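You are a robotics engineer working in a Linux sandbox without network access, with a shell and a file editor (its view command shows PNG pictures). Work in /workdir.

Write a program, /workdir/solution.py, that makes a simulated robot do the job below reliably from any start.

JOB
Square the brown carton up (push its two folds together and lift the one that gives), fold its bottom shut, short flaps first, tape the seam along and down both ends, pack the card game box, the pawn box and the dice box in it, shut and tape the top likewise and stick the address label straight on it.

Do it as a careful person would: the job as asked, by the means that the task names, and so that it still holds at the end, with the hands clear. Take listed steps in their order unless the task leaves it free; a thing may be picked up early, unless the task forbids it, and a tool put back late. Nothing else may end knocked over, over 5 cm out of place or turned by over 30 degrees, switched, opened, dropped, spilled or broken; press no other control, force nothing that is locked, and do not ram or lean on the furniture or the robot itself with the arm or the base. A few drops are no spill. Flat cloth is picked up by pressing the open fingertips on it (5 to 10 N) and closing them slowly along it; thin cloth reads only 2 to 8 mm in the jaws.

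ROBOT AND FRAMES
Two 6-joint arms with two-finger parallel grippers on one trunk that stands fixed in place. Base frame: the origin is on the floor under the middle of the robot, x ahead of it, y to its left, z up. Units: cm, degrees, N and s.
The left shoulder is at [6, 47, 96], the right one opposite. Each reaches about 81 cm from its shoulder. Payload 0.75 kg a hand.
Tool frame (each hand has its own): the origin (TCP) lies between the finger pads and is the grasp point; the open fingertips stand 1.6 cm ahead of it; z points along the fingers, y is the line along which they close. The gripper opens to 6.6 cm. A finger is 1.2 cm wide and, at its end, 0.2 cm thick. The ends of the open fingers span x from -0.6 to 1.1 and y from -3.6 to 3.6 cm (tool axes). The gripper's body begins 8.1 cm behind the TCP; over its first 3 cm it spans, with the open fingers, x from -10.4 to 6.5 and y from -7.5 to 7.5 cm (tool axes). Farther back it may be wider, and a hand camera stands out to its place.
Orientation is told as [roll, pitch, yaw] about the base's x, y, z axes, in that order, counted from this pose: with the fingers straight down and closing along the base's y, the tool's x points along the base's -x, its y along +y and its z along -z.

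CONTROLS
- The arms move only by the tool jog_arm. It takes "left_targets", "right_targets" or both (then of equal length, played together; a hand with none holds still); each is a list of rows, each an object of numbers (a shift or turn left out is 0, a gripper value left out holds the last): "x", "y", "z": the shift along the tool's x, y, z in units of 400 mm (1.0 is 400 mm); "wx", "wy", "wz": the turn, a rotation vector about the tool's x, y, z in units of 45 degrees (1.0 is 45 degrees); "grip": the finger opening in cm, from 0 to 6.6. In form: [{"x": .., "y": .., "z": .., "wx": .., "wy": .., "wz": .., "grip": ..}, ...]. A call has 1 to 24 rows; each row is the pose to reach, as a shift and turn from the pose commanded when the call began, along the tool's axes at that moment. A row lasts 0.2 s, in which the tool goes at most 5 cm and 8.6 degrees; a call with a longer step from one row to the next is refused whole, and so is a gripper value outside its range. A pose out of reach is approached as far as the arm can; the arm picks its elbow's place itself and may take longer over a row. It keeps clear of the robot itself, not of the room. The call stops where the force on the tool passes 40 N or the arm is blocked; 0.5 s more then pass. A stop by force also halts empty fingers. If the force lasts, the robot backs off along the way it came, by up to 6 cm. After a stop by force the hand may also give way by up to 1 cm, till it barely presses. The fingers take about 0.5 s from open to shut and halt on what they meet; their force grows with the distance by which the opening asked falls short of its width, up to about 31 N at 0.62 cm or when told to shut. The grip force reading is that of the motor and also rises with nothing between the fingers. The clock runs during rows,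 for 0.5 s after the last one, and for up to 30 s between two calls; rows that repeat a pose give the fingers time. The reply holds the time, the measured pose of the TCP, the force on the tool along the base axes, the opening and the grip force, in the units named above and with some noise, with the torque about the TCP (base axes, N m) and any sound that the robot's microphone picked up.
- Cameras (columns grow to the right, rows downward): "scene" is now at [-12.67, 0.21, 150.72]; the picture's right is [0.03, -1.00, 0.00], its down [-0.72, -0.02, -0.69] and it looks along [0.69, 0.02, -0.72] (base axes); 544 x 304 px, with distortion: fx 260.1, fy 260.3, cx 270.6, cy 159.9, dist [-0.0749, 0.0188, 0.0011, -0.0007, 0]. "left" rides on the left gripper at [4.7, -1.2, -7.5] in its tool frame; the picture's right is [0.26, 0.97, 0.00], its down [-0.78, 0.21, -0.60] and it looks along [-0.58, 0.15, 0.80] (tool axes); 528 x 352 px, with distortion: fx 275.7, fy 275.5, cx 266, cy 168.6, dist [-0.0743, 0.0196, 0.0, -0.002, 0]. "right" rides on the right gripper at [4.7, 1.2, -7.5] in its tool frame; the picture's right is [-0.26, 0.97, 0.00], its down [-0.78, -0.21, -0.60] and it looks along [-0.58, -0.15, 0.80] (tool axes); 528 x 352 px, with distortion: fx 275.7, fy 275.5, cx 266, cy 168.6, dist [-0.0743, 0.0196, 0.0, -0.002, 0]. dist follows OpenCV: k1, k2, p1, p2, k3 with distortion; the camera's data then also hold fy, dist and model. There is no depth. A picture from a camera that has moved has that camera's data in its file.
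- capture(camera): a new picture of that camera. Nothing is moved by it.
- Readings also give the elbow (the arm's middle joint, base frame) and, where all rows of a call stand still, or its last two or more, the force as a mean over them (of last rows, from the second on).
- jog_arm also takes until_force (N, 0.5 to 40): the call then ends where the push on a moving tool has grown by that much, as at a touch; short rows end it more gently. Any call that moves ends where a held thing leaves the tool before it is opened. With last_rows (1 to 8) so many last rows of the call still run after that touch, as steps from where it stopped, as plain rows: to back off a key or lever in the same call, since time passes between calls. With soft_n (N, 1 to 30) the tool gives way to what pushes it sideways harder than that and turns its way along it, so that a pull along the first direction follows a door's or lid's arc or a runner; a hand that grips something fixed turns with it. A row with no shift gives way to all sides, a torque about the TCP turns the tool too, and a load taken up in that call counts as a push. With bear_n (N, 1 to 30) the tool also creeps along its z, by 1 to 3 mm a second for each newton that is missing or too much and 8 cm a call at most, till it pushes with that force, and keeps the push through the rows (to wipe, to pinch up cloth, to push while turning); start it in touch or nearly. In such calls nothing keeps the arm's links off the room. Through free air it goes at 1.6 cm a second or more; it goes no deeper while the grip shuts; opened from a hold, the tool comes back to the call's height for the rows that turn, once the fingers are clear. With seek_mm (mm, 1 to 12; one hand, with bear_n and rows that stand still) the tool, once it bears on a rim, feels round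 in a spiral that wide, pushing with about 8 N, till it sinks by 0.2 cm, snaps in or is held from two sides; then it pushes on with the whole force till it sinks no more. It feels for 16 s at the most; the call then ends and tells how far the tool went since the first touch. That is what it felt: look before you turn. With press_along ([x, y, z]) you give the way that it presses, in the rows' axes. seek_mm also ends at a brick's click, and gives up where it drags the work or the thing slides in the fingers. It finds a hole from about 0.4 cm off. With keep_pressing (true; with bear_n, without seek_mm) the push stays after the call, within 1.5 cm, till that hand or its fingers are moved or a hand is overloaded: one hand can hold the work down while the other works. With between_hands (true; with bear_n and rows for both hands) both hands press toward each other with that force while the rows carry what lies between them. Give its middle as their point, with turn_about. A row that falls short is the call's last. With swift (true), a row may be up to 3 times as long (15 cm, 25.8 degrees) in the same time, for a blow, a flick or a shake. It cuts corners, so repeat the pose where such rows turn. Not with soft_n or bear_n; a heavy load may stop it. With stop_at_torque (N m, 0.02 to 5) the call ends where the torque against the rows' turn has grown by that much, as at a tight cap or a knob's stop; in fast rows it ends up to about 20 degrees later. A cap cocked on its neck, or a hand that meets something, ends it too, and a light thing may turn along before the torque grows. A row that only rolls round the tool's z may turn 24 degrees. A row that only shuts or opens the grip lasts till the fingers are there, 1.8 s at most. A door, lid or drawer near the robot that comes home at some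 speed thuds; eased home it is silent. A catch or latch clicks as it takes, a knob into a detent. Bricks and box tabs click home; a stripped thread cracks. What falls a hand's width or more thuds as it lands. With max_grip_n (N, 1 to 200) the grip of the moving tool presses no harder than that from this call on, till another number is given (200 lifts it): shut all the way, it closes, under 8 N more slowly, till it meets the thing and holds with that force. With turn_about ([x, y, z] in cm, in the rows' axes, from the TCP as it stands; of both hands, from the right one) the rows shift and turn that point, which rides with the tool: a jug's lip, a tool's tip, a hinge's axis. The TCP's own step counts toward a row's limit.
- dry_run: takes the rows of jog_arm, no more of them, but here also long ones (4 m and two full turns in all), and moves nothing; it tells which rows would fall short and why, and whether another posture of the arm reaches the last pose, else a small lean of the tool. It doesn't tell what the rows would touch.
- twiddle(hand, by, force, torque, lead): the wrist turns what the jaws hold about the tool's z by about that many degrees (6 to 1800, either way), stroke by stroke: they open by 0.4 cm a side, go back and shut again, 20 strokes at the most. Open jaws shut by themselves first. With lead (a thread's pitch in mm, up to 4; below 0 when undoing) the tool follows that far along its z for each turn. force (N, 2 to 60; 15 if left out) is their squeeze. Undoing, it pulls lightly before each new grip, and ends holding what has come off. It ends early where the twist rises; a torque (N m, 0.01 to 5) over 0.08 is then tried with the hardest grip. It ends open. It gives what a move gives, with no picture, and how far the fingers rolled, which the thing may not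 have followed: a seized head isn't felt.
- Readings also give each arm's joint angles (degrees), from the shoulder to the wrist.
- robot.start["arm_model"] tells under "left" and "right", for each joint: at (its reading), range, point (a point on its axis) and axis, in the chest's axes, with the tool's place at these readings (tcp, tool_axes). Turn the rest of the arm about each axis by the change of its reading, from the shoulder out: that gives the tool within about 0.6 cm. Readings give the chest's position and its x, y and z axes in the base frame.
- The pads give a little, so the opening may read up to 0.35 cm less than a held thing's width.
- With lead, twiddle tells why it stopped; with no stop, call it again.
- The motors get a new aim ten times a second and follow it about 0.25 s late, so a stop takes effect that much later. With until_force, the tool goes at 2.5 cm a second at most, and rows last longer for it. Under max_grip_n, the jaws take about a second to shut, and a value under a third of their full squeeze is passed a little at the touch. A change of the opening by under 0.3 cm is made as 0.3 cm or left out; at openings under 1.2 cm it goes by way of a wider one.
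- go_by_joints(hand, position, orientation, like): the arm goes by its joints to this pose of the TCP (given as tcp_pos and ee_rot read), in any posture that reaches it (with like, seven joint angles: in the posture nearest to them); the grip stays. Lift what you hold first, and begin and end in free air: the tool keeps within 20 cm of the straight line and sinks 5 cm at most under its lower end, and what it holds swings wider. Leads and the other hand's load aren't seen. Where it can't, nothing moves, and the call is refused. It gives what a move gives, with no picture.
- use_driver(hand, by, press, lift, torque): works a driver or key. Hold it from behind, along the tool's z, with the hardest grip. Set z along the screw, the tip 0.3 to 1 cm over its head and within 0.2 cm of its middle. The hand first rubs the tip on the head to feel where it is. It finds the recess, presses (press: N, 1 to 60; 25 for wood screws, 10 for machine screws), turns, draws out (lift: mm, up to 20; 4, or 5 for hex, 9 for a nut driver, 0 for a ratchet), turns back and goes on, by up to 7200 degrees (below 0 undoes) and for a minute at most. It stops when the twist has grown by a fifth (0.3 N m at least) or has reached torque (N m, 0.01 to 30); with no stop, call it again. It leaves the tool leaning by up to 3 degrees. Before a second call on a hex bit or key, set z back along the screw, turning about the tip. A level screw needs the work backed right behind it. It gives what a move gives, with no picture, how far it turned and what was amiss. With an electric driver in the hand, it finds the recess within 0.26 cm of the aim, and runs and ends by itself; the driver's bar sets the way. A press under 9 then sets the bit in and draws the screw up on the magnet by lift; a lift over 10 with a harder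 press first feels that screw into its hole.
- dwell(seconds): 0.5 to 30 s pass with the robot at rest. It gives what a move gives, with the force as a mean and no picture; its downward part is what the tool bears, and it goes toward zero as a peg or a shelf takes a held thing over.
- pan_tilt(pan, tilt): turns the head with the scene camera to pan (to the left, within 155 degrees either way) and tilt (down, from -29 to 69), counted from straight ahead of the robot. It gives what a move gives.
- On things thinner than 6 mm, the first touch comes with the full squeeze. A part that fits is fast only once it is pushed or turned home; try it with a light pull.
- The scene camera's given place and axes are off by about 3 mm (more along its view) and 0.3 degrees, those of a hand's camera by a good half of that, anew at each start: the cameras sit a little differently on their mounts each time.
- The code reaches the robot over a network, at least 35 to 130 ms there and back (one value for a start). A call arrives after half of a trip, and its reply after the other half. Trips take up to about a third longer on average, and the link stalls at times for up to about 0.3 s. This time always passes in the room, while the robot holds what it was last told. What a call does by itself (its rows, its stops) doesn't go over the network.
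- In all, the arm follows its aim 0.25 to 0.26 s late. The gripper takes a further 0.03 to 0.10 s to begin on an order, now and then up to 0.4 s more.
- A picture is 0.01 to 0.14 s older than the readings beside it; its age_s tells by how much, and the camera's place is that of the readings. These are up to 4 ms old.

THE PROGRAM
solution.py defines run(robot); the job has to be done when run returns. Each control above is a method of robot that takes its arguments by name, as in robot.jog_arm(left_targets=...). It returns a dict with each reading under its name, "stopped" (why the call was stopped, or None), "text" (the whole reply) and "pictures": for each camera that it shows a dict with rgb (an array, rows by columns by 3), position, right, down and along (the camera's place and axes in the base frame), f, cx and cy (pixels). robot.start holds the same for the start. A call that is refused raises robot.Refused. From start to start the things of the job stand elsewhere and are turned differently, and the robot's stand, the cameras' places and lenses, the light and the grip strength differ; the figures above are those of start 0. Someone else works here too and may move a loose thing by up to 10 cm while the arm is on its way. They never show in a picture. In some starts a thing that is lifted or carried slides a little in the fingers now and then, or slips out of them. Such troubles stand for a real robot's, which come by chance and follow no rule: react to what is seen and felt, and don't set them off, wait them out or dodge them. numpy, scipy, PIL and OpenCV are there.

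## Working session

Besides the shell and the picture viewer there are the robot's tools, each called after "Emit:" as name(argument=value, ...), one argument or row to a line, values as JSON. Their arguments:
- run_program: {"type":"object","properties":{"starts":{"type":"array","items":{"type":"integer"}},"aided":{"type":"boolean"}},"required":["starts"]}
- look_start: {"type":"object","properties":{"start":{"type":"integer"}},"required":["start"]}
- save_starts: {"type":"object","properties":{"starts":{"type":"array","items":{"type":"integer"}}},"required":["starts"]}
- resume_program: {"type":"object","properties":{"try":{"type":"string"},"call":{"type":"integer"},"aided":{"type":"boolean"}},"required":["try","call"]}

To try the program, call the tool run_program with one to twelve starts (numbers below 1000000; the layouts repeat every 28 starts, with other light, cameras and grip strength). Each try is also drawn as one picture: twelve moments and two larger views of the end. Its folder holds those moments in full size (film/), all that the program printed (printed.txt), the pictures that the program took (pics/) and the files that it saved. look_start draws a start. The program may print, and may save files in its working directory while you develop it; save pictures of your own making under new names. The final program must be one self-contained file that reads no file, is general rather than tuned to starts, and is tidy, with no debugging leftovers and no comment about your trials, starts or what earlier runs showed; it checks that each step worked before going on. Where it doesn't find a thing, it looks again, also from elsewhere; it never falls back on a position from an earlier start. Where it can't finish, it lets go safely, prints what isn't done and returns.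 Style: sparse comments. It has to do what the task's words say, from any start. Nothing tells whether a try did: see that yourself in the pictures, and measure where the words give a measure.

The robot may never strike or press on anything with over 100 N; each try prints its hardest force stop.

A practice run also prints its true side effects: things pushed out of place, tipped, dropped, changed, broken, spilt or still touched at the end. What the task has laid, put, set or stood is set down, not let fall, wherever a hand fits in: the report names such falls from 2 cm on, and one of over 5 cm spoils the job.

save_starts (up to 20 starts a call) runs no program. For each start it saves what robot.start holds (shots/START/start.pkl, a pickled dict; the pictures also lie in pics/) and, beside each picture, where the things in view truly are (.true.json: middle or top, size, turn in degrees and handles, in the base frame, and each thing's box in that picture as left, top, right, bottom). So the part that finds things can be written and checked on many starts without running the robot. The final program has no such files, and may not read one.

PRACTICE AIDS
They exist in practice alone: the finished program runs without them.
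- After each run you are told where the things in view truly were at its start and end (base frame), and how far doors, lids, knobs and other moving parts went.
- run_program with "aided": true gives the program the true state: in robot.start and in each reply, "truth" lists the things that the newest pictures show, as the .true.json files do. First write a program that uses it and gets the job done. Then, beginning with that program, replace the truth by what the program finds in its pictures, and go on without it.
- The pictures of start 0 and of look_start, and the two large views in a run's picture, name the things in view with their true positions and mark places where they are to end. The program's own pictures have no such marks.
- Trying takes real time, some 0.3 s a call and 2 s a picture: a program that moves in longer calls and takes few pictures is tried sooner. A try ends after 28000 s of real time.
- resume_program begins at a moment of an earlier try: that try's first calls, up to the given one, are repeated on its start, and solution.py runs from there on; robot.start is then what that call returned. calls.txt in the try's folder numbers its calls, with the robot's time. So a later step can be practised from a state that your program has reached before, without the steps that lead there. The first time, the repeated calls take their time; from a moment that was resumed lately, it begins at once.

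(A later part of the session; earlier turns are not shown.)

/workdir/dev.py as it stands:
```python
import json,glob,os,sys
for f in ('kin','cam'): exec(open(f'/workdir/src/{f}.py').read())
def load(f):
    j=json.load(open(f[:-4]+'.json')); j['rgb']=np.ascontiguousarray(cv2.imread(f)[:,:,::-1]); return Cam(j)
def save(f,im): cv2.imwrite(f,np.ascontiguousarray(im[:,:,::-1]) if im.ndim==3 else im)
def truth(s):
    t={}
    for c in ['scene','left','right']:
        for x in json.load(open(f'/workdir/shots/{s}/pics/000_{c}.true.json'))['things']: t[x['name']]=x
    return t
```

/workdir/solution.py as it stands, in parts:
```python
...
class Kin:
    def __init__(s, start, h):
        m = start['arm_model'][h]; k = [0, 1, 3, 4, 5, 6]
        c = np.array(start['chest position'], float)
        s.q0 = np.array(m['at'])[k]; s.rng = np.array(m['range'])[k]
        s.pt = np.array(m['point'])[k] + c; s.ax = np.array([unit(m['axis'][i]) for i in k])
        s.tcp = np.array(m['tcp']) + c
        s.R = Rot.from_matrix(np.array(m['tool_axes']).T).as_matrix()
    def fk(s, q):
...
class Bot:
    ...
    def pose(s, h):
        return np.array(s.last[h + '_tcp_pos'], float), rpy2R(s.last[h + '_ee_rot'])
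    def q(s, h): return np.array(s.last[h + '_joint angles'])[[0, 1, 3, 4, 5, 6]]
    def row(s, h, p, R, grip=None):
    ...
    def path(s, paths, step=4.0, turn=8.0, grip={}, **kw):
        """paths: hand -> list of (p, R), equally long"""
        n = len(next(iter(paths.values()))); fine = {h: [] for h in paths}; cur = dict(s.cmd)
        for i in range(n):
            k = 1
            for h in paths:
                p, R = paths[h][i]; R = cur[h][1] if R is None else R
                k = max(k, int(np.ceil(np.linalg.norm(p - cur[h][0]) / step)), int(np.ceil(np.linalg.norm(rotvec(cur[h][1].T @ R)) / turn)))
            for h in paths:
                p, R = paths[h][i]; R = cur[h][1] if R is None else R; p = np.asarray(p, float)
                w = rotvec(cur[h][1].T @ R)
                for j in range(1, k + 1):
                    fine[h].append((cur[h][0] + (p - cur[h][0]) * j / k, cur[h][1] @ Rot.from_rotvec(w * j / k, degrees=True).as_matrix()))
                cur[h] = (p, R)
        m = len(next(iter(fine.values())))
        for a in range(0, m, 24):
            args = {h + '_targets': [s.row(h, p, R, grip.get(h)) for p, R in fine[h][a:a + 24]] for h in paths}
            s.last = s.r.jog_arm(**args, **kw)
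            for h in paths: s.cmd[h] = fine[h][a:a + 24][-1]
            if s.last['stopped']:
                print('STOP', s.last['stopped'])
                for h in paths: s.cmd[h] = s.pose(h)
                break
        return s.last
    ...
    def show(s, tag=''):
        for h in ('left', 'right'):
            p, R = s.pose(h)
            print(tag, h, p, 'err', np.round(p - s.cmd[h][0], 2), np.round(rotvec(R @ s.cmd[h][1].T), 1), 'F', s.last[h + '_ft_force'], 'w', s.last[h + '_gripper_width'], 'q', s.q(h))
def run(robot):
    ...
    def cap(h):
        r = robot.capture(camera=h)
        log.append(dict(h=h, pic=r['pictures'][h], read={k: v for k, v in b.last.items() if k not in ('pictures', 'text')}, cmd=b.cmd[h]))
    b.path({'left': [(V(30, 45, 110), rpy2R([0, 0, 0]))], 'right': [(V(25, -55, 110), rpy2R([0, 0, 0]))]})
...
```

```bash
cd /workdir; mkdir -p old; mv src/* old/; sed -i "s#for f in ('kin','cam'): exec(open(f'/workdir/src/{f}.py').read())#for f in sorted(glob.glob('/workdir/src/[1-8]*.py')): exec(compile(open(f).read(),f,'exec'))#" dev.py
cat > src/10_geom.py <<'E'
"""Squares a carton, tapes its bottom, packs it, tapes its top and labels it. Units: cm, degrees."""
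import copy

import cv2
import numpy as np
from scipy.optimize import least_squares
from scipy.spatial.transform import Rotation

X, Y, Z = np.eye(3)
DOWN = np.diag([-1.0, 1.0, -1.0])
TABLE = 75.9


class Failed(Exception):
    pass


def vec(*a):
    return np.array(a, float)


def unit(v):
    return np.asarray(v, float) / np.linalg.norm(v)


def turn(w):
    return cv2.Rodrigues(np.radians(np.asarray(w, float)))[0]


def turn_of(R):
    return Rotation.from_matrix(R).as_rotvec(degrees=True)


def from_rpy(angles):
    return Rotation.from_euler('xyz', angles, degrees=True).as_matrix() @ DOWN


def to_rpy(R):
    return Rotation.from_matrix(R @ DOWN).as_euler('xyz', degrees=True)


def aim(z, y):
    """Axes with this z and a y as near to the given one as can be."""
    z = unit(z)
    y = unit(y - z * (z @ y))
    return np.column_stack([np.cross(y, z), y, z])


def sind(a):
    return np.sin(np.radians(a))


def cosd(a):
    return np.cos(np.radians(a))


def wrap(a, period=360):
    return (a + period / 2) % period - period / 2


class Pose:
    def __init__(self, p=(0, 0, 0), R=np.eye(3)):
        self.p, self.R = np.array(p, float), np.array(R, float)

    def __matmul__(self, other):
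        if isinstance(other, Pose):
            return Pose(self.p + self.R @ other.p, self.R @ other.R)
        return self.p + np.asarray(other, float) @ self.R.T

    def inv(self):
        return Pose(-self.R.T @ self.p, self.R.T)

    def shifted(self, d):
        return Pose(self.p + d, self.R)

    def turned(self, w, about=None):
        about = self.p if about is None else about
        return Pose(about + turn(w) @ (self.p - about), turn(w) @ self.R)

    def nudged(self, x):
        return Pose(self.p + x[3:6], turn(x[:3]) @ self.R)

    def minus(self, other):
        return np.r_[turn_of(self.R @ other.R.T), self.p - other.p]

    def toward(self, other, part):
        return self.nudged(other.minus(self) * part)

    @property
    def yaw(self):
        return np.degrees(np.arctan2(self.R[1, 0], self.R[0, 0]))


def flat_pose(x, y, yaw, z=TABLE):
    return Pose((x, y, z), turn(Z * yaw))


class Camera:
    def __init__(self, picture):
        self.rgb = np.asarray(picture['rgb'])
        self.image = self.rgb.astype(np.float32)
        axes = np.column_stack([picture[k] for k in ('right', 'down', 'along')])
        self.pose = Pose(picture['position'], Rotation.from_matrix(axes).as_matrix())
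        self.f = vec(picture['f'], picture.get('fy', picture['f']))
        self.centre = vec(picture['cx'], picture['cy'])
        self.dist = np.array(picture.get('dist', np.zeros(5)), float)

    def at(self, pose):
        other = copy.copy(self)
        other.pose = pose
        return other

    def project(self, points):
        c = (points - self.pose.p) @ self.pose.R
        depth = np.maximum(c[..., 2], 1e-3)
        x, y = c[..., 0] / depth, c[..., 1] / depth
        k1, k2, p1, p2, k3 = self.dist
        r2 = np.minimum(x * x + y * y, 2.5)
        gain = 1 + r2 * (k1 + r2 * (k2 + r2 * k3))
        u = x * gain + 2 * p1 * x * y + p2 * (r2 + 2 * x * x)
        v = y * gain + 2 * p2 * x * y + p1 * (r2 + 2 * y * y)
        return np.clip(np.stack([u, v], -1) * self.f + self.centre, -3000, 3000)

    def rays(self, pixels):
        K = np.array([[self.f[0], 0, self.centre[0]], [0, self.f[1], self.centre[1]], [0, 0, 1]])
        flat = cv2.undistortPoints(np.asarray(pixels, float).reshape(-1, 1, 2), K, self.dist).reshape(-1, 2)
        return np.c_[flat, np.ones(len(flat))] @ self.pose.R.T

    def on_level(self, pixels, z):
        rays = self.rays(pixels)
        return self.pose.p + rays * (z - self.pose.p[2]) / rays[:, 2:]

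    def pixels(self, uv, image=None):
        """Values at these pixels; not a number outside the picture."""
        image = self.image if image is None else image
        uv = np.asarray(uv, np.float32)
        flat = uv.reshape(-1, 2)
        padded = np.resize(flat, (len(flat) // 1024 + 1, 1024, 2))
        out = cv2.remap(image, padded, None, cv2.INTER_LINEAR, borderMode=cv2.BORDER_CONSTANT,
                        borderValue=(np.nan,) * 4)
        return out.reshape(-1, *image.shape[2:])[:len(flat)].reshape(*uv.shape[:-1], *image.shape[2:])

    def sample(self, points, image=None):
        return self.pixels(self.project(points), image)

    def across(self, points, tangents, reach, half=0.4):
        """Colour profiles across lines, in half pixels from their left to their right as seen."""
        uv = self.project(points)
        along = self.project(points + tangents * half) - uv
        normal = np.c_[-along[:, 1], along[:, 0]] / (np.linalg.norm(along, axis=1, keepdims=True) + 1e-9)
        steps = np.arange(-reach, reach + 0.01, 0.5)[None, :, None] * normal[:, None]
        profiles = sum(self.pixels((uv + k * along)[:, None] + steps) for k in (-1, -0.5, 0, 0.5, 1)) / 5
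        return uv, normal, profiles


def peaks(response):
    """Offset (pixels from the middle) and height of each profile's best inner peak."""
    response = np.nan_to_num(response)
    rows, best = np.arange(len(response)), response.argmax(1)
    inner = np.clip(best, 1, response.shape[1] - 2)
    a, b, c = (response[rows, inner + k] for k in (-1, 0, 1))
    fine = np.clip(0.5 * (a - c) / (a - 2 * b + c - 1e-9), -0.5, 0.5)
    return (inner + fine - (response.shape[1] - 1) / 2) / 2, np.where(best == inner, b, 0)


def saturation(rgb):
    return (rgb.max(-1) - rgb.min(-1)) / (rgb.max(-1) + 5)
E
cat > src/20_arm.py <<'E'


JOINTS = [0, 1, 3, 4, 5, 6]
FRICTION_LAG = vec(0.25, 0.65, 0.55, 0.35, 0.4, 0.45)
# Joint offsets, then the camera's turn and shift on its mount, then the shift of the arm's foot.
CALIBRATION_SPREAD = np.r_[[2.5] * 6, [0.2] * 3, [0.2] * 3, 0.7, 0.7, 0.15]


class Arm:
    """Kinematics of one arm, with what pictures of the board have told about its errors."""

    def __init__(self, name, start):
        model, chest = start['arm_model'][name], np.array(start['chest position'], float)
        self.name, self.side = name, 1 if name == 'left' else -1
        self.home = np.array(model['at'])[JOINTS]
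        self.limits = np.array(model['range'])[JOINTS]
        self.points = np.array(model['point'])[JOINTS] + chest
        self.axes = np.array([unit(model['axis'][j]) for j in JOINTS])
        self.tool = Pose(model['tcp'] + chest, Rotation.from_matrix(np.array(model['tool_axes']).T).as_matrix())
        self.errors = np.zeros(len(CALIBRATION_SPREAD))
        self.doubt = np.diag(CALIBRATION_SPREAD ** 2)
        self.read(start)
        self.mount = self.reading.inv() @ Camera(start['pictures'][name]).pose
        self.restart()

    def read(self, reply):
        self.reading = Pose(reply[self.name + '_tcp_pos'], from_rpy(reply[self.name + '_ee_rot']))
        self.joints = np.array(reply[self.name + '_joint angles'])[JOINTS]
        self.force = np.array(reply[self.name + '_ft_force'])
        self.opening = reply[self.name + '_gripper_width']

    def restart(self, command=None):
        self.command = self.reading if command is None else command
        self.goal, self.goal_joints = self.pose, self.joints + self.errors[:6]
        self.lead, self.trim = np.zeros(6), np.zeros(6)

    def chain(self, q):
        R, t, points, axes = np.eye(3), np.zeros(3), [], []
        for point, axis, angle in zip(self.points, self.axes, q - self.home):
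            points.append(R @ point + t)
            axes.append(R @ axis)
            step = turn(axis * angle)
            t, R = t + R @ (point - step @ point), R @ step
        return Pose(t, R) @ self.tool, np.array(points), np.array(axes)

    def solve(self, pose, q, rounds=30):
        """True joint angles near q for this pose, and how far they miss it."""
        pose = pose.shifted(-self.errors[12:])
        for _ in range(rounds):
            now, points, axes = self.chain(q)
            miss = np.r_[pose.p - now.p, 20 * cv2.Rodrigues(pose.R @ now.R.T)[0].ravel()]
            if np.linalg.norm(miss) < 0.01:
                break
            J = np.vstack([np.cross(axes, now.p - points).T, 20 * axes.T])
            step = np.degrees(J.T @ np.linalg.solve(J @ J.T + 0.3 * np.eye(6), miss))
            q = np.clip(q + step / max(1, np.abs(step).max() / 20), self.limits[:, 0] + 5, self.limits[:, 1] - 5)
        return q, np.linalg.norm(miss)

    def true_pose(self, errors):
        change = self.chain(self.joints + errors[:6])[0].minus(self.chain(self.joints)[0])
        return self.reading.nudged(change).shifted(errors[12:])

    @property
    def pose(self):
        return self.true_pose(self.errors)

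    @property
    def eye(self):
        return self.mount.nudged(self.errors[6:12])

    def camera_pose(self, errors=None):
        errors = self.errors if errors is None else errors
        return self.true_pose(errors) @ self.mount.nudged(errors[6:12])

    def learn(self, seen, spread):
        """Kalman update with a camera pose measured on the board."""
        noise = spread + np.diag(np.repeat([0.15, 0.08], 3) ** 2)
        errors = self.errors.copy()
        for _ in range(2):
            guess = self.camera_pose(errors)
            H = np.array([self.camera_pose(errors + 0.1 * e).minus(guess) * 10 for e in np.eye(len(errors))]).T
            gain = self.doubt @ H.T @ np.linalg.inv(H @ self.doubt @ H.T + noise)
            errors = self.errors + gain @ (seen.minus(guess) + H @ (errors - self.errors))
        change = errors - self.errors
        self.errors, self.doubt = errors, self.doubt - gain @ H @ self.doubt
        self.goal_joints = self.goal_joints + change[:6]
        self.goal = self.chain(self.goal_joints)[0].shifted(errors[12:])

    def plan(self, poses):
        """For each pose the joint angles, the lead against friction, and the pose to command."""
        q, lead, steps = self.goal_joints, self.lead, []
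        for pose in poses:
            after, miss = self.solve(pose, q)
            if miss > 1.5:
                raise Failed(f'the {self.name} hand cannot reach {np.round(pose.p)}')
            q, lead = after, np.clip(lead + 1.5 * (after - q), -FRICTION_LAG, FRICTION_LAG)
            steps.append((pose, q, lead, self.chain(q - self.errors[:6] + lead + self.trim)[0]))
        return steps

    def row(self, command, grip):
        local = self.command.inv() @ command
        values = np.r_[local.p / 40, turn_of(local.R) / 45]
        row = dict(zip(('x', 'y', 'z', 'wx', 'wy', 'wz'), map(float, values)))
        return row if grip is None else dict(row, grip=float(grip))


class Body:
    """Both arms and the cameras, moved along paths of true poses."""

    def __init__(self, robot):
        self.robot = robot
        self.left, self.right = Arm('left', robot.start), Arm('right', robot.start)

    def take(self, reply):
        self.left.read(reply)
        self.right.read(reply)
        return reply

    def drive(self, paths, speed=15.0, grip=None, spin=32.0, **options):
        """Plays {arm: poses} together at this speed (cm/s); tells why it stopped, if it did."""
        fine = {arm: [arm.goal] for arm in paths}
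        for k in range(max(map(len, paths.values()))):
            legs = {arm: (fine[arm][-1], poses[min(k, len(poses) - 1)]) for arm, poses in paths.items()}
            gaps = [b.minus(a) for a, b in legs.values()]
            count = max(max(np.linalg.norm(g[3:]) / speed, np.linalg.norm(g[:3]) / spin) for g in gaps)
            count = max(1, int(np.ceil(count / 0.2 - 1e-6)))
            for arm, (a, b) in legs.items():
                fine[arm] += [a.toward(b, (i + 1) / count) for i in range(count)]
        plans = {arm: arm.plan(poses[1:]) for arm, poses in fine.items()}
        grips = grip if isinstance(grip, dict) else dict.fromkeys(paths, grip)
        for first in range(0, len(next(iter(plans.values()))), 24):
            parts = {arm: steps[first:first + 24] for arm, steps in plans.items()}
            rows = {arm.name + '_targets': [arm.row(step[3], grips.get(arm)) for step in part]
                    for arm, part in parts.items()}
            reply = self.take(self.robot.jog_arm(**rows, **options))
            for arm, part in parts.items():
                arm.goal, arm.goal_joints, arm.lead, arm.command = part[-1]
                if reply['stopped']:
                    arm.restart()
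            if reply['stopped']:
                return reply['stopped']
        return None

    def move(self, arm, *poses, **options):
        return self.drive({arm: poses}, **options)

    def settle(self, *arms, within=0.12, tries=3):
        """Trims the command until the readings are at the goal; for free air only."""
        for _ in range(tries):
            misses = {arm: arm.goal.minus(arm.pose) for arm in arms}
            off = [arm for arm, m in misses.items() if np.linalg.norm(m * np.repeat([0.2, 1], 3)) > within]
            if not off:
                return
            for arm in off:
                arm.trim = np.clip(arm.trim + 0.9 * (arm.goal_joints - arm.joints - arm.errors[:6]), -4, 4)
            self.drive({arm: [arm.goal] for arm in off})

    def grip(self, arm, opening, **options):
        row = arm.row(arm.command, opening)
        return self.take(self.robot.jog_arm(**{arm.name + '_targets': [row] * 3}, **options))['stopped']

    def jump(self, arm, pose, like=None):
        """Goes by the joints, which also makes the commanded pose known."""
        q, _ = arm.solve(pose, arm.goal_joints if like is None else like, rounds=100)
        q = q - arm.errors[:6]
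        command = arm.chain(q)[0]
        reply = self.take(self.robot.go_by_joints(hand=arm.name, position=command.p.tolist(),
                                                  orientation=to_rpy(command.R).tolist(),
                                                  like=np.insert(q, 2, 0).tolist()))
        arm.restart(None if reply['stopped'] else command)
        if reply['stopped']:
            raise Failed(f'the {arm.name} arm was stopped: {reply["stopped"]}')
        arm.goal, arm.goal_joints = pose, q + arm.errors[:6]

    def picture(self, name):
        return Camera(self.robot.capture(camera=name)['pictures'][name])
E
cat > src/30_board.py <<'E'


MAT = (18.4, 43.4)


def board_lines():
    """Points and tangents on the mat's 5 cm grid and, running clockwise, on its rim."""
    points, tangents, rim = [], [], []
    for axis in (0, 1):
        along = np.eye(3)[1 - axis]
        runs = np.arange(0.6 - MAT[1 - axis], MAT[1 - axis] - 0.5, 1.0)
        grid = [(c, 1, False) for c in range(-40, 41, 5) if abs(c) < MAT[axis] - 1]
        for place, way, edge in grid + [(s * MAT[axis], s * (1 - 2 * axis), True) for s in (-1, 1)]:
            points += [np.eye(3)[axis] * place + along * r for r in runs]
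            tangents += [along * way] * len(runs)
            rim += [edge] * len(runs)
    return np.array(points), np.array(tangents), np.array(rim)


LINE_POINTS, LINE_TANGENTS, ON_RIM = board_lines()


def match_board(camera, board, reach):
    points = board @ LINE_POINTS
    uv, normal, rgb = camera.across(points, LINE_TANGENTS @ board.R.T, reach + 3)
    grey, sat = np.log(rgb.mean(2) + 8), saturation(rgb)

    def at(a, k):
        return a[:, 6 + k:a.shape[1] - 6 + k]

    ridge = at(grey, 0) - np.maximum(at(grey, -6) + at(grey, -4), at(grey, 6) + at(grey, 4)) / 2
    ridge[(at(sat, 0) > 0.3) | (at(grey, 0) < np.log(45)) | (np.abs(at(grey, -6) - at(grey, 6)) > 0.12)] = 0
    edge = (at(rgb, 2) - at(rgb, -2))[..., 0] / 255
    edge[(at(sat, -6) > 0.3) | (at(grey, -6) < np.log(40)) | (at(rgb, 3)[..., 0] < 140)] = 0
    offset, height = peaks(np.where(ON_RIM[:, None], edge / 0.12, ridge / 0.03))
    found = height > 1
    return found, (uv + offset[:, None] * normal)[found], normal[found]


def fit_board(camera, board, place, x, spread, reaches):
    """Refines x so that the lines fit; place(x) gives the camera and the board."""
    for reach in reaches:
        found, seen, normal = match_board(*place(x), reach)

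        def misses(x):
            moved, there = place(x)
            return np.r_[((moved.project(there @ LINE_POINTS[found]) - seen) * normal).sum(1), 2 * x / spread]

        fit = least_squares(misses, x, loss='cauchy', f_scale=max(reach / 6, 0.4), max_nfev=15)
        x = fit.x
    good = np.abs(fit.fun[:-len(x)]) < 0.5
    return x, int(good.sum()), fit.jac[:-len(x)][good]


def locate_camera(camera, board, slack):
    """The camera's true pose and its covariance from the board's lines, or None."""
    spread = np.repeat([slack, 0.25 * slack + 0.2], 3)
    starts = [np.zeros(6)]
    if slack > 2:
        starts += [np.r_[2.3 * (np.array(s) * 2 - 1), 0, 0, 0] for s in np.ndindex(2, 2, 2)]
    reaches = (16, 9, 5, 3) if slack > 1 else (8, 4, 3)
    fits = [fit_board(camera, board, lambda x: (camera.at(camera.pose.nudged(x)), board), x, spread, reaches)
            for x in starts]
    x, count, J = max(fits, key=lambda fit: fit[1] - 20 * np.linalg.norm(fit[0][3:]))
    if count < 50 or np.abs(x / spread).max() > 4:
        return None
    return camera.pose.nudged(x), np.linalg.inv(J.T @ J / 0.5 ** 2 + np.diag(0.1 / spread ** 2))


def ground(camera, centre, half, step, z=TABLE):
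    """The picture laid flat on a level: colours and points on a grid along the axes of centre."""
    a, b = np.meshgrid(*(np.arange(-h, h + 1e-6, step) for h in half), indexing='ij')
    points = centre @ np.stack([a, b, 0 * a], -1)
    points[..., 2] = z
    return camera.sample(points), points


def find_board(camera):
    """The board's pose: x away from the robot, y to the left along its length."""
    rgb, points = ground(camera, flat_pose(50, -10, 0), (60, 90), 1.0)
    grey = np.nan_to_num((saturation(rgb) < 0.22) & (rgb.mean(2) > 45)).astype(np.float32)
    a, b = np.meshgrid(np.arange(-38, 39), np.arange(-56, 57), indexing='ij')
    best = (0, None)
    for yaw in range(-30, 31, 2):
        local = np.abs(np.stack([a, b, 0 * a], -1) @ turn(Z * yaw))
        out = np.maximum(local[..., 0] - MAT[0], local[..., 1] - MAT[1])
        shape = ((out < 0) & (out > -4)).astype(np.float32) - ((out > 0) & (out < 3))
        score = cv2.filter2D(grey, -1, shape, borderType=cv2.BORDER_CONSTANT)
        if score.max() > best[0]:
            best = (score.max(), (*points[np.unravel_index(score.argmax(), score.shape)][:2], yaw))
    if best[1] is None:
        return None
    x, count, _ = fit_board(camera, None, lambda x: (camera, flat_pose(*(best[1] + x))), np.zeros(3),
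                            vec(3, 3, 3), (8, 4, 3))
    return flat_pose(*(best[1] + x)) if count > 50 else None
E
cat > src/50_job.py <<'E'


class Job(Body):
    def look(self, arm, slack=0.7, learn=True):
        """A picture of this hand's camera, placed by the board's lines where they show."""
        camera = self.picture(arm.name).at(arm.camera_pose())
        found = locate_camera(camera, self.board, slack)
        if found is None:
            return camera
        if learn:
            arm.learn(*found)
        expected = np.diag(np.repeat([0.6 * slack, 0.3 * slack], 3) ** 2)
        change = expected @ np.linalg.solve(expected + found[1], found[0].minus(arm.camera_pose()))
        return camera.at(arm.camera_pose().nudged(change))

    def overview(self):
        camera = self.picture('scene')
        return camera.at(camera.pose.nudged(self.head_error))

    def park_pose(self, arm):
        return Pose((22, 52 * arm.side, 108), DOWN)

    def get_bearings(self):
        for arm in (self.left, self.right):
            self.jump(arm, Pose((30, 38 * arm.side, 108), DOWN))
        self.drive({arm: [self.park_pose(arm)] for arm in (self.left, self.right)})
        for pan, tilt in ((-12, 50), (0, 45), (-25, 55)):
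            self.take(self.robot.pan_tilt(pan=pan, tilt=tilt))
            camera = self.picture('scene')
            self.board = find_board(camera)
            found = self.board and locate_camera(camera, self.board, 0.3)
            if found:
                break
        else:
            raise Failed('the packing board was not found')
        self.head_error = found[0].minus(camera.pose)
        self.first_view = camera.at(found[0])
        views = {self.right: [((-4, -30, 24), (0, 20, 0)), ((0, -16, 20), (15, 0, 80)), ((-6, -8, 22), (25, -15, -40))],
                 self.left: [((-6, 32, 24), (-15, 20, 0)), ((-2, 28, 20), (-30, 0, -80)), ((-8, 32, 22), (-25, -15, 40))]}
        for k in range(3):
            for arm, poses in views.items():
                self.move(arm, self.board @ Pose(poses[k][0], from_rpy(poses[k][1])))
                self.look(arm, slack=(3, 1.5, 1.5)[k])
        for arm in views:
            if np.sqrt(np.diag(arm.doubt)[:6]).max() > 1.5:
                raise Failed(f'the {arm.name} camera could not be placed on the board')
E
cat > src/90_dev.py <<'E'


import pickle, os, sys, time
np.set_printoptions(linewidth=200, suppress=True, precision=2)


class Spy:
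    """Dev only: counts calls, logs replies and snapshots the job before each call."""
    def __init__(s, robot, n=0):
        s.r, s.n, s.job, s.snaps, s.log, s.start, s.Refused, s.truth, s.pics = robot, n, None, {}, [], robot.start, robot.Refused, {}, {}
        s.note(robot.start)
    def note(s, r):
        s.fresh = {t['name']: t for t in r.get('truth', [])}; s.truth.update(s.fresh)
    def snap(s):
        if s.job is not None:
            d = {k: v for k, v in s.job.__dict__.items() if k != 'robot' and not isinstance(v, Camera)}
            s.snaps[s.n] = pickle.dumps(pack(d))
    def __getattr__(s, name):
        def call(**kw):
            s.snap(); r = getattr(s.r, name)(**kw); s.n += 1; s.note(r)
            e = {k: v for k, v in r.items() if k not in ('pictures', 'text', 'truth')}
            e.update(n=s.n, call=name, kw={k: v for k, v in kw.items() if 'targets' not in k}, truth=dict(s.fresh), fn=[f.name for f in __import__('traceback').extract_stack()[-6:-1]])
            if r.get('stopped'): P('STOPPED', name, r['stopped'])
            for line in r.get('text', '').split('\n'):
                if 'sound' in line or 'heard' in line: P('SOUND', line)
            for c, p in r.get('pictures', {}).items(): s.pics[s.n] = (c, p)
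            s.log.append(e); s.last = r
            return r
        return call


def pack(o):
    if isinstance(o, dict): return {k: pack(v) for k, v in o.items()}
    if type(o) in (list, tuple): return type(o)(pack(v) for v in o)
    if type(o).__name__ in CLASSES: return {'__class__': type(o).__name__, **pack(o.__dict__)}
    return o
def unpack(o):
    if isinstance(o, dict) and '__class__' in o:
        c = globals()[o['__class__']]; x = c.__new__(c); x.__dict__.update({k: unpack(v) for k, v in o.items() if k != '__class__'}); return x
    if isinstance(o, dict): return {k: unpack(v) for k, v in o.items()}
    if type(o) in (list, tuple): return type(o)(unpack(v) for v in o)
    return o
CLASSES = [k for k, v in list(globals().items()) if isinstance(v, type) and v.__module__ == __name__]
LINES = []
def P(*a):
    LINES.append(f'[{SPY.n}] ' + ' '.join(str(np.round(x, 2)) if isinstance(x, (np.ndarray, float)) else str(x) for x in a))
def T(*names):
    for k, t in SPY.truth.items():
        if any(n in k for n in names): P('  T' if k in SPY.fresh else '  t(old)', k.replace('brown carton', 'bc'), *[f'{a}={t[a]}' for a in ('centre', 'yaw', 'tilt', 'now', 'axis') if a in t])
def ANG():
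    P('  ang', ' '.join(f"{''.join(w[:2] if w in ('back','bottom') else w[0] for w in k.split()[2:]).replace('f','F',0)}={t['now']:.0f}" for k, t in sorted(SPY.fresh.items()) if 'now' in t))
def S(*arms):
    for a in arms: P(a.name, a.pose.p, 'miss', a.pose.minus(a.goal), 'F', a.force, 'w', a.opening, 'q', a.joints)


def run(robot):
    global SPY
    t0 = time.time()
    SPY = Spy(robot, RESUME[1] if RESUME else 0)
    if RESUME:
        old = pickle.load(open(f'/workdir/runs/{RESUME[0]}/dev.pkl', 'rb'))
        job = Job.__new__(Job); job.__dict__.update(unpack(pickle.loads(old['snaps'][RESUME[1]]))); job.robot = SPY
        SPY.snaps = {k: v for k, v in old['snaps'].items() if k <= RESUME[1]}
        for e in old['log']:
            if e['n'] <= RESUME[1]: SPY.truth.update(e['truth']); SPY.log.append(e)
    else:
        job = Job(SPY)
    SPY.job = job
    try:
        experiment(job)
    except Exception:
        import traceback; P(traceback.format_exc()[-1200:])
    SPY.snap()
    pickle.dump(dict(snaps=SPY.snaps, log=SPY.log, pics=SPY.pics), open('dev.pkl', 'wb'))
    P('real time', time.time() - t0)
    open('log.txt', 'w').write('\n'.join(LINES) + '\n')
E
cat > mk <<'E'
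#!/bin/bash
# mk exp.py [run call]
cd /workdir; { cat src/[1-9]*.py; if [ -n "$2" ]; then echo "RESUME = ('$2', $3)"; else echo "RESUME = None"; fi; cat $1; } > solution.py; python3 -m py_compile solution.py
E
chmod +x mk; mkdir -p exp
cat > exp/a.py <<'E'
def experiment(j):
    j.get_bearings()
    P('board', j.board.p, j.board.yaw, 'head', j.head_error); T('board')
    for a in (j.left, j.right): P(a.name, a.errors, np.sqrt(np.diag(a.doubt)))
    for p, r in [((-4, -25, 20), (0, 20, 0)), ((4, -15, 15), (30, 0, 90)), ((-8, -10, 20), (0, 0, 0)), ((-8, -10, 18), (0, 0, 0)), ((-7, -10, 18), (0, 0, 0))]:
        j.move(j.right, j.board @ Pose(p, from_rpy(r))); S(j.right)
        j.settle(j.right); S(j.right)
    e = j.right.camera_pose(); c = j.look(j.right); P('cam', c.pose.minus(e))
E
./mk exp/a.py; python3 - <<'E'
from dev import *
for s in range(20):
    d=pickle.load(open(f'shots/{s}/start.pkl','rb')); c=Camera(d['pictures']['scene']); b=find_board(c); t=truth(s)['packing board']
    print(s, None if b is None else (np.round(b.p[:2]-t['centre'][:2],2), round(b.yaw-90-t['yaw'],1)), c.pose.p.round(0), c.f[0], c.rgb.shape, d['left_tcp_pos'], d['right_tcp_pos'], d['head pan, tilt'])
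E
```

```text
Traceback (most recent call last):
  File "<stdin>", line 3, in <module>
NameError: name 'pickle' is not defined. Did you forget to import 'pickle'?
```

Emit:
run_program(
  starts=[0],
  aided=true,
)

```text
start 0: the program ran to its end; ended at 18 s after 11 calls; force stops 0; side effects: none; picture: runs/006_start0/film.png
truly, at the start (base frame, cm): card game box middle [38.0, 9.3, 77.0], turned -94.0 degrees; brown carton inside top [42.0, -8.8, 84.2], turned -97.0 degrees; pawn box middle [53.7, 5.5, 77.4], turned -16.0 degrees; dice box middle [33.9, 17.3, 76.9], turned -115.0 degrees; address label middle [60.5, 16.8, 83.4], turned -97.0 degrees; brown carton front bottom flap middle [37.4, -8.3, 76.1], turned to 0.0 degrees (shut 90.0, open 0.0); brown carton left bottom flap middle [38.1, -5.3, 76.7], turned to 0.0 degrees (shut 90.0, open 0.0); brown carton back bottom flap middle [35.6, -24.2, 77.0], turned to 0.0 degrees (shut 90.0, open 0.0); brown carton left wall middle [46.8, -6.3, 76.7], turned to 2.0 degrees (shut 90.0, open 0.0); brown carton back wall middle [44.6, -25.2, 77.0], turned to 178.0 degrees (shut 90.0, open 0.0); packing board middle [47.5, -17.5, 75.4], turned -97.0 degrees; label feeder middle [63.1, 16.5, 79.6], turned -97.0 degrees; brown carton left top flap middle [55.5, -7.3, 76.7], turned to 0.0 degrees (shut 90.0, open 0.0); brown carton front top flap middle [55.5, -10.4, 76.1], turned to 0.0 degrees (shut 90.0, open 0.0); brown carton back top flap middle [53.7, -26.2, 77.0], turned to 0.0 degrees (shut 90.0, open 0.0)
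truly, at the end (base frame, cm): brown carton middle [46.4, -9.3, 76.1], turned -97.0 degrees; card game box middle [38.0, 9.3, 77.0], turned -94.0 degrees; brown carton inside top [42.0, -8.8, 84.2], turned -97.0 degrees; pawn box middle [53.7, 5.5, 77.4], turned -16.0 degrees; dice box middle [33.9, 17.3, 76.9], turned -115.0 degrees; address label middle [60.5, 16.8, 83.4], turned -97.0 degrees; brown carton right wall middle [44.3, -28.2, 76.4], turned to 2.0 degrees (shut 90.0, open 0.0); brown carton back wall middle [44.6, -25.2, 77.0], turned to 178.0 degrees (shut 90.0, open 0.0); brown carton right top flap middle [53.0, -29.2, 76.4], turned to -0.0 degrees (shut 90.0, open 0.0); brown carton back top flap middle [53.7, -26.2, 77.0], turned to 0.0 degrees (shut 90.0, open 0.0); blue tape gun middle [43.3, -48.8, 78.8], turned 3.0 degrees; brown carton back bottom flap middle [35.6, -24.2, 77.0], turned to 0.0 degrees (shut 90.0, open 0.0); packing board middle [47.5, -17.5, 75.4], turned -97.0 degrees; label feeder middle [63.1, 16.5, 79.6], turned -97.0 degrees; brown carton left wall middle [46.8, -6.3, 76.7], turned to 2.0 degrees (shut 90.0, open 0.0); brown carton front top flap middle [55.5, -10.4, 76.1], turned to 0.0 degrees (shut 90.0, open 0.0)
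truly, parts that move: brown carton front bottom flap turns from 90 (shut) to 0 (open) degrees: 0 at the start, 0 to 0 on the way, 0 at the end; brown carton left bottom flap turns from 90 (shut) to 0 (open) degrees: 0 at the start, 0 to 0 on the way, 0 at the end; brown carton back bottom flap turns from 90 (shut) to 0 (open) degrees: 0 at the start, 0 to 0 on the way, 0 at the end; brown carton left wall turns from 90 (shut) to 0 (open) degrees: 2 at the start, 2 to 2 on the way, 2 at the end; brown carton back wall turns from 90 (shut) to 0 (open) degrees: 178 at the start, 178 to 178 on the way, 178 at the end; brown carton left top flap turns from 90 (shut) to 0 (open) degrees: 0 at the start, 0 to 0 on the way, 0 at the end; brown carton front top flap turns from 90 (shut) to 0 (open) degrees: 0 at the start, 0 to 0 on the way, 0 at the end; brown carton back top flap turns from 90 (shut) to 0 (open) degrees: 0 at the start, 0 to 0 on the way, 0 at the end
```

```bash
cd /workdir; cat $(ls -d runs/* | tail -1)/log.txt
```

```text
[11] Traceback (most recent call last):
  File "solution.py", line 554, in run
    experiment(job)
    ~~~~~~~~~~^^^^^
  File "solution.py", line 563, in experiment
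    j.get_bearings()
    ~~~~~~~~~~~~~~^^
  File "solution.py", line 480, in get_bearings
    self.move(arm, self.board @ Pose(poses[k][0], from_rpy(poses[k][1])))
    ~~~~~~~~~^^^^^^^^^^^^^^^^^^^^^^^^^^^^^^^^^^^^^^^^^^^^^^^^^^^^^^^^^^^^
  File "solution.py", line 312, in move
    return self.drive({arm: poses}, **options)
           ~~~~~~~~~~^^^^^^^^^^^^^^^^^^^^^^^^^
  File "solution.py", line 296, in drive
    plans = {arm: arm.plan(poses[1:]) for arm, poses in fine.items()}
                  ~~~~~~~~^^^^^^^^^^^
  File "solution.py", line 262, in plan
    raise Failed(f'the {self.name} hand cannot reach {np.round(pose.p)}')
<run_path>.Failed: the left hand cannot reach [47. 14. 99.]

[11] real time 21.01
```

```bash
cd /workdir; sed -i '1s/^/import pickle\n/' dev.py; python3 - <<'E'
import re
s=open('src/50_job.py').read()
a=s.index("        views = {"); b=s.index("        for arm in views:")
s=s[:a]+'''        views = {self.right: [((40, -42, 100), (0, 20, 0)), ((45, -30, 97), (20, 0, 90)), ((40, -18, 99), (10, -5, -50))],
                 self.left: [((36, 22, 100), (-10, 20, 0)), ((45, 22, 99), (-5, 0, -90)), ((40, 16, 99), (-25, 0, 40))]}
        for k in range(3):
            self.drive({arm: [Pose(poses[k][0], from_rpy(poses[k][1]))] for arm, poses in views.items()})
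            for arm in views:
                self.look(arm, slack=(3, 1.5, 1.5)[k])
'''+s[b:]
open('src/50_job.py','w').write(s)
E
./mk exp/a.py; python3 - <<'E'
from dev import *
for s in range(20):
    d=pickle.load(open(f'shots/{s}/start.pkl','rb')); c=Camera(d['pictures']['scene']); b=find_board(c); t=truth(s)['packing board']
    print(s, None if b is None else (np.round(b.p[:2]-t['centre'][:2],2), round(float(b.yaw-90-t['yaw']),1)), c.pose.p.round(0), c.f[0], c.rgb.shape[:2], d['left_tcp_pos'], d['right_tcp_pos'], d['head pan, tilt'])
E
```

```text
0 (array([0.38, 0.2 ]), 0.5) [-13.   0. 151.] 260.1 (304, 544) [32.58, 13.58, 105.67] [26.29, -11.93, 106.8] [1.5, 46.3]
1 (array([ 0.49, -0.19]), -0.0) [-14.  -1. 150.] 219.0 (304, 544) [32.96, 12.66, 99.37] [30.73, -17.41, 108.61] [-11.3, 54.1]
2 (array([0.13, 0.45]), -0.1) [-13.  -0. 150.] 228.3 (304, 544) [36.23, 31.81, 102.66] [34.86, -4.79, 96.76] [-3.1, 53.3]
3 (array([0.76, 0.02]), 0.0) [-14.  -3. 150.] 207.8 (304, 544) [34.0, 9.53, 104.31] [40.98, -27.26, 105.38] [-23.2, 49.9]
4 (array([0.41, 0.01]), -0.4) [-13.   1. 151.] 233.2 (304, 544) [35.4, 30.04, 108.78] [35.11, -3.26, 101.34] [9.6, 45.5]
5 (array([-0.01,  0.86]), -0.1) [-13.  -2. 150.] 258.9 (304, 544) [33.34, 11.6, 102.79] [26.24, -11.98, 108.63] [-15.2, 48.3]
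6 (array([-0.23,  1.14]), -0.1) [-14.   3. 150.] 250.4 (304, 544) [38.21, 26.61, 101.49] [27.78, -7.69, 104.72] [26.2, 48.4]
7 (array([0.05, 0.74]), -0.1) [-13.  -1. 150.] 283.9 (304, 544) [36.06, 21.04, 101.09] [34.49, -6.85, 100.46] [-8.1, 52.6]
8 (array([0.13, 0.51]), 0.4) [-14.   1. 150.] 281.9 (304, 544) [32.16, 14.55, 102.88] [38.33, -16.23, 96.88] [8.1, 55.2]
9 (array([ 0.53, -0.08]), -0.1) [-14.  -4. 150.] 215.9 (304, 544) [34.53, 6.98, 101.05] [38.95, -26.2, 105.34] [-27.3, 48.7]
10 (array([ 0.35, -0.57]), -0.1) [-13.  -1. 150.] 250.0 (304, 544) [31.51, 15.83, 103.62] [33.21, -11.59, 105.25] [-5.4, 52.0]
11 (array([-0.26,  1.4 ]), -0.5) [-14.   2. 149.] 246.1 (304, 544) [27.58, 8.44, 106.23] [36.03, -21.02, 101.72] [17.2, 60.4]
12 (array([-0.26, -0.61]), -0.2) [-14.   4. 150.] 228.6 (304, 544) [43.09, 24.71, 99.75] [28.43, -4.75, 105.86] [28.8, 53.2]
13 (array([0.82, 0.44]), 0.5) [-14.  -2. 150.] 224.9 (304, 544) [29.85, 74.21, 99.79] [32.78, -12.8, 100.99] [-18.5, 52.5]
14 (array([0.13, 0.22]), -0.2) [-13.  -2. 150.] 213.1 (304, 544) [34.4, 7.42, 99.77] [39.43, -25.17, 100.02] [-14.7, 49.9]
15 (array([0.62, 0.16]), -0.4) [-14.   3. 150.] 244.1 (304, 544) [43.14, 33.39, 103.09] [34.15, -8.78, 102.95] [21.7, 50.3]
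16 (array([-0.47, -0.58]), -0.0) [-13.  -0. 150.] 266.6 (304, 544) [34.51, 23.41, 100.37] [34.9, -4.9, 101.58] [-2.5, 49.9]
17 (array([0.43, 0.02]), -0.4) [-13.   2. 150.] 259.3 (304, 544) [32.73, 13.14, 104.49] [27.43, -8.86, 106.8] [12.0, 52.2]
18 (array([0.28, 0.47]), -0.0) [-13.  -2. 150.] 258.1 (304, 544) [32.17, 14.54, 105.22] [35.43, -22.02, 101.74] [-13.0, 49.4]
19 (array([0.19, 0.72]), -0.0) [-13.   2. 150.] 271.9 (304, 544) [43.78, 36.84, 106.39] [34.2, -8.57, 102.28] [15.7, 48.5]
```

Emit:
run_program(
  starts=[0],
  aided=true,
)

```text
start 0: the program ran to its end; ended at 43 s after 34 calls; force stops 0; side effects: none; picture: runs/007_start0/film.png
truly, at the start (base frame, cm): card game box middle [38.0, 9.3, 77.0], turned -94.0 degrees; brown carton inside top [42.0, -8.8, 84.2], turned -97.0 degrees; pawn box middle [53.7, 5.5, 77.4], turned -16.0 degrees; dice box middle [33.9, 17.3, 76.9], turned -115.0 degrees; address label middle [60.5, 16.8, 83.4], turned -97.0 degrees; brown carton front bottom flap middle [37.4, -8.3, 76.1], turned to 0.0 degrees (shut 90.0, open 0.0); brown carton left bottom flap middle [38.1, -5.3, 76.7], turned to 0.0 degrees (shut 90.0, open 0.0); brown carton back bottom flap middle [35.6, -24.2, 77.0], turned to 0.0 degrees (shut 90.0, open 0.0); brown carton left wall middle [46.8, -6.3, 76.7], turned to 2.0 degrees (shut 90.0, open 0.0); brown carton back wall middle [44.6, -25.2, 77.0], turned to 178.0 degrees (shut 90.0, open 0.0); packing board middle [47.5, -17.5, 75.4], turned -97.0 degrees; label feeder middle [63.1, 16.5, 79.6], turned -97.0 degrees; brown carton left top flap middle [55.5, -7.3, 76.7], turned to 0.0 degrees (shut 90.0, open 0.0); brown carton front top flap middle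 [55.5, -10.4, 76.1], turned to 0.0 degrees (shut 90.0, open 0.0); brown carton back top flap middle [53.7, -26.2, 77.0], turned to 0.0 degrees (shut 90.0, open 0.0)
truly, at the end (base frame, cm): brown carton middle [46.4, -9.3, 76.1], turned -97.0 degrees; card game box middle [38.0, 9.3, 77.0], turned -94.0 degrees; brown carton inside top [42.0, -8.8, 84.2], turned -97.0 degrees; pawn box middle [53.7, 5.5, 77.4], turned -16.0 degrees; dice box middle [33.9, 17.3, 76.9], turned -115.0 degrees; address label middle [60.5, 16.8, 83.4], turned -97.0 degrees; brown carton back bottom flap middle [35.6, -24.2, 77.0], turned to 0.0 degrees (shut 90.0, open 0.0); brown carton back wall middle [44.6, -25.2, 77.0], turned to 178.0 degrees (shut 90.0, open 0.0); packing board middle [47.5, -17.5, 75.4], turned -97.0 degrees; brown carton back top flap middle [53.7, -26.2, 77.0], turned to 0.0 degrees (shut 90.0, open 0.0); brown carton front bottom flap middle [37.4, -8.3, 76.1], turned to 0.0 degrees (shut 90.0, open 0.0); brown carton left bottom flap middle [38.1, -5.3, 76.7], turned to 0.0 degrees (shut 90.0, open 0.0); blue tape gun middle [43.3, -48.8, 78.8], turned 3.0 degrees; brown carton left wall middle [46.8, -6.3, 76.7], turned to 2.0 degrees (shut 90.0, open 0.0); brown carton front top flap middle [55.5, -10.4, 76.1], turned to 0.0 degrees (shut 90.0, open 0.0); label feeder middle [63.1, 16.5, 79.6], turned -97.0 degrees
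truly, parts that move: brown carton front bottom flap turns from 90 (shut) to 0 (open) degrees: 0 at the start, 0 to 0 on the way, 0 at the end; brown carton left bottom flap turns from 90 (shut) to 0 (open) degrees: 0 at the start, 0 to 0 on the way, 0 at the end; brown carton back bottom flap turns from 90 (shut) to 0 (open) degrees: 0 at the start, 0 to 0 on the way, 0 at the end; brown carton left wall turns from 90 (shut) to 0 (open) degrees: 2 at the start, 2 to 2 on the way, 2 at the end; brown carton back wall turns from 90 (shut) to 0 (open) degrees: 178 at the start, 178 to 178 on the way, 178 at the end; brown carton left top flap turns from 90 (shut) to 0 (open) degrees: 0 at the start, 0 to 0 on the way, 0 at the end; brown carton front top flap turns from 90 (shut) to 0 (open) degrees: 0 at the start, 0 to 0 on the way, 0 at the end; brown carton back top flap turns from 90 (shut) to 0 (open) degrees: 0 at the start, 0 to 0 on the way, 0 at the end
```

```bash
cd /workdir; cat $(ls -d runs/* | tail -1)/log.txt
```

```text
[14] board [ 47.89 -17.35  75.9 ] -6.44 head [-0.03 -0.39  0.05 -0.65  0.02 -0.13]
[14]   T packing board centre=[47.5, -17.5, 75.4] yaw=-97.0 tilt=0
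[14] left [-1.51  0.21 -0.65  3.68  0.34 -0.49  0.05 -0.03  0.   -0.14  0.02 -0.05 -0.01  0.35 -0.01] [0.36 0.52 0.74 0.12 0.37 0.41 0.11 0.11 0.2  0.07 0.08 0.14 0.32 0.25 0.14]
[14] right [ 0.02  0.14 -0.19  0.18 -1.29  2.16  0.05 -0.11  0.03  0.05 -0.13 -0.05 -0.12  0.04 -0.01] [0.31 0.36 0.59 0.11 0.42 0.36 0.1  0.1  0.2  0.07 0.08 0.17 0.24 0.21 0.14]
[15] right [ 40.88 -42.03  95.04] miss [-0.19  1.14  0.17 -0.23 -0.29 -0.86] F [-4.9 -1.  -0.7] w 6.59 q [ 5.7 15.8 92.8  3.8 93.6  9.3]
[18] right [ 41.17 -41.65  95.98] miss [ 0.02  0.03 -0.15  0.06  0.1   0.08] F [ 3.8  0.8 -1.4] w 6.59 q [ 6.1 15.1 91.7  4.2 94.2 10. ]
[19] right [ 50.09 -32.07  92.05] miss [ 0.9  -1.06  0.03 -0.09  0.64  1.15] F [-8.  -2.5  0. ] w 6.59 q [ 14.1  45.6  50.5  11.1 112.1 -70.4]
[21] right [ 50.22 -32.68  90.98] miss [ 0.15 -0.2   0.15  0.04  0.02  0.08] F [-7.2 -2.5 -0.3] w 6.59 q [ 13.6  47.   50.3  10.4 112.1 -71.1]
[22] right [ 39.07 -26.66  95.74] miss [-0.2  -0.46 -0.65  0.26 -0.27 -0.16] F [ 4.9  2.7 -0.3] w 6.59 q [31.6  8.2 99.6 -0.6 73.4 36.6]
[25] right [ 38.69 -26.37  95.91] miss [ 0.13 -0.09  0.05 -0.13  0.02  0.01] F [-0.2  0.5 -3.7] w 6.59 q [32.1  7.9 99.6 -0.1 73.7 36.3]
[26] right [ 39.06 -26.15  94.29] miss [ 0.32 -0.2   0.14  0.25  0.24  0.39] F [0.8 0.3 1.1] w 6.59 q [ 32.    9.5 100.7   0.   70.8  36. ]
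[29] right [ 38.87 -26.39  93.68] miss [ 0.02 -0.17 -0.16  0.06  0.   -0.22] F [2.2 1.  1.5] w 6.59 q [ 32.    9.5 101.8  -0.2  69.8  36.4]
[30] right [ 40.05 -26.69  94.15] miss [-0.   -0.11  0.35  0.24 -0.19  0.25] F [-4.  -0.8 -1.5] w 6.59 q [30.7 10.7 99.2 -0.3 71.4 34.7]
[33] right [ 39.74 -26.44  93.8 ] miss [ 0.12  0.   -0.16 -0.07  0.07 -0.1 ] F [-1.3 -0.6  0.1] w 6.59 q [31.1 10.8 99.9  0.  70.6 35.5]
[34] cam [-0.02 -0.04 -0.01 -0.    0.02  0.  ]
[34] real time 45.73
```

```bash
cd /workdir
cat > exp/a.py <<'E'
def experiment(j):
    L, R = j.left, j.right
    j.move(L, Pose((38, 32, 102), aim(vec(0, -0.55, -0.8), X)))
    j.move(R, Pose((40, -8, 100), DOWN))
    j.move(L, Pose((38, 16, 100), aim(vec(0, -0.7, -0.7), X)))
    out = []
    for yaw, g in ((0, 6.6), (90, 6.6), (90, 0), (45, 0)):
        j.move(R, Pose((40, -8, 100), from_rpy((0, 0, yaw))), grip=g); j.grip(R, g)
        c = j.picture('left'); out.append((pack(c.at(L.camera_pose())), pack(R.pose)))
    j.picture('right')
    pickle.dump(out, open('g.pkl', 'wb'))
E
./mk exp/a.py 007_start0 14
```

```text
(no output)
```

Emit:
resume_program(
  try="runs/007_start0",
  call=14,
  aided=true,
)

```text
start 0: the program ran to its end; ended at 42 s after 16 calls; force stops 0; side effects: none; picture: runs/008_start0/film.png
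truly, at the start (base frame, cm): card game box middle [38.0, 9.3, 77.0], turned -94.0 degrees; brown carton inside top [42.0, -8.8, 84.2], turned -97.0 degrees; pawn box middle [53.7, 5.5, 77.4], turned -16.0 degrees; dice box middle [33.9, 17.3, 76.9], turned -115.0 degrees; address label middle [60.5, 16.8, 83.4], turned -97.0 degrees; brown carton front bottom flap middle [37.4, -8.3, 76.1], turned to 0.0 degrees (shut 90.0, open 0.0); brown carton left bottom flap middle [38.1, -5.3, 76.7], turned to 0.0 degrees (shut 90.0, open 0.0); brown carton back bottom flap middle [35.6, -24.2, 77.0], turned to 0.0 degrees (shut 90.0, open 0.0); brown carton left wall middle [46.8, -6.3, 76.7], turned to 2.0 degrees (shut 90.0, open 0.0); brown carton back wall middle [44.6, -25.2, 77.0], turned to 178.0 degrees (shut 90.0, open 0.0); packing board middle [47.5, -17.5, 75.4], turned -97.0 degrees; label feeder middle [63.1, 16.5, 79.6], turned -97.0 degrees; brown carton left top flap middle [55.5, -7.3, 76.7], turned to 0.0 degrees (shut 90.0, open 0.0); brown carton front top flap middle [55.5, -10.4, 76.1], turned to 0.0 degrees (shut 90.0, open 0.0); brown carton back top flap middle [53.7, -26.2, 77.0], turned to 0.0 degrees (shut 90.0, open 0.0)
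truly, at the end (base frame, cm): brown carton middle [46.4, -9.3, 76.1], turned -97.0 degrees; card game box middle [38.0, 9.3, 77.0], turned -94.0 degrees; brown carton inside top [42.0, -8.8, 84.2], turned -97.0 degrees; pawn box middle [53.7, 5.5, 77.4], turned -16.0 degrees; dice box middle [33.9, 17.3, 76.9], turned -115.0 degrees; address label middle [60.5, 16.8, 83.4], turned -97.0 degrees; brown carton left bottom flap middle [38.1, -5.3, 76.7], turned to 0.0 degrees (shut 90.0, open 0.0); brown carton front bottom flap middle [37.4, -8.3, 76.1], turned to 0.0 degrees (shut 90.0, open 0.0); brown carton left wall middle [46.8, -6.3, 76.7], turned to 2.0 degrees (shut 90.0, open 0.0); packing board middle [47.5, -17.5, 75.4], turned -97.0 degrees; brown carton left top flap middle [55.5, -7.3, 76.7], turned to 0.0 degrees (shut 90.0, open 0.0); brown carton back bottom flap middle [35.6, -24.2, 77.0], turned to 0.0 degrees (shut 90.0, open 0.0); brown carton front top flap middle [55.5, -10.4, 76.1], turned to 0.0 degrees (shut 90.0, open 0.0); brown carton back wall middle [44.6, -25.2, 77.0], turned to 178.0 degrees (shut 90.0, open 0.0); brown carton back top flap middle [53.7, -26.2, 77.0], turned to 0.0 degrees (shut 90.0, open 0.0); label feeder middle [63.1, 16.5, 79.6], turned -97.0 degrees
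truly, parts that move: brown carton front bottom flap turns from 90 (shut) to 0 (open) degrees: 0 at the start, 0 to 0 on the way, 0 at the end; brown carton left bottom flap turns from 90 (shut) to 0 (open) degrees: 0 at the start, 0 to 0 on the way, 0 at the end; brown carton back bottom flap turns from 90 (shut) to 0 (open) degrees: 0 at the start, 0 to 0 on the way, 0 at the end; brown carton left wall turns from 90 (shut) to 0 (open) degrees: 2 at the start, 2 to 2 on the way, 2 at the end; brown carton back wall turns from 90 (shut) to 0 (open) degrees: 178 at the start, 178 to 178 on the way, 178 at the end; brown carton left top flap turns from 90 (shut) to 0 (open) degrees: 0 at the start, 0 to 0 on the way, 0 at the end; brown carton front top flap turns from 90 (shut) to 0 (open) degrees: 0 at the start, 0 to 0 on the way, 0 at the end; brown carton back top flap turns from 90 (shut) to 0 (open) degrees: 0 at the start, 0 to 0 on the way, 0 at the end
```

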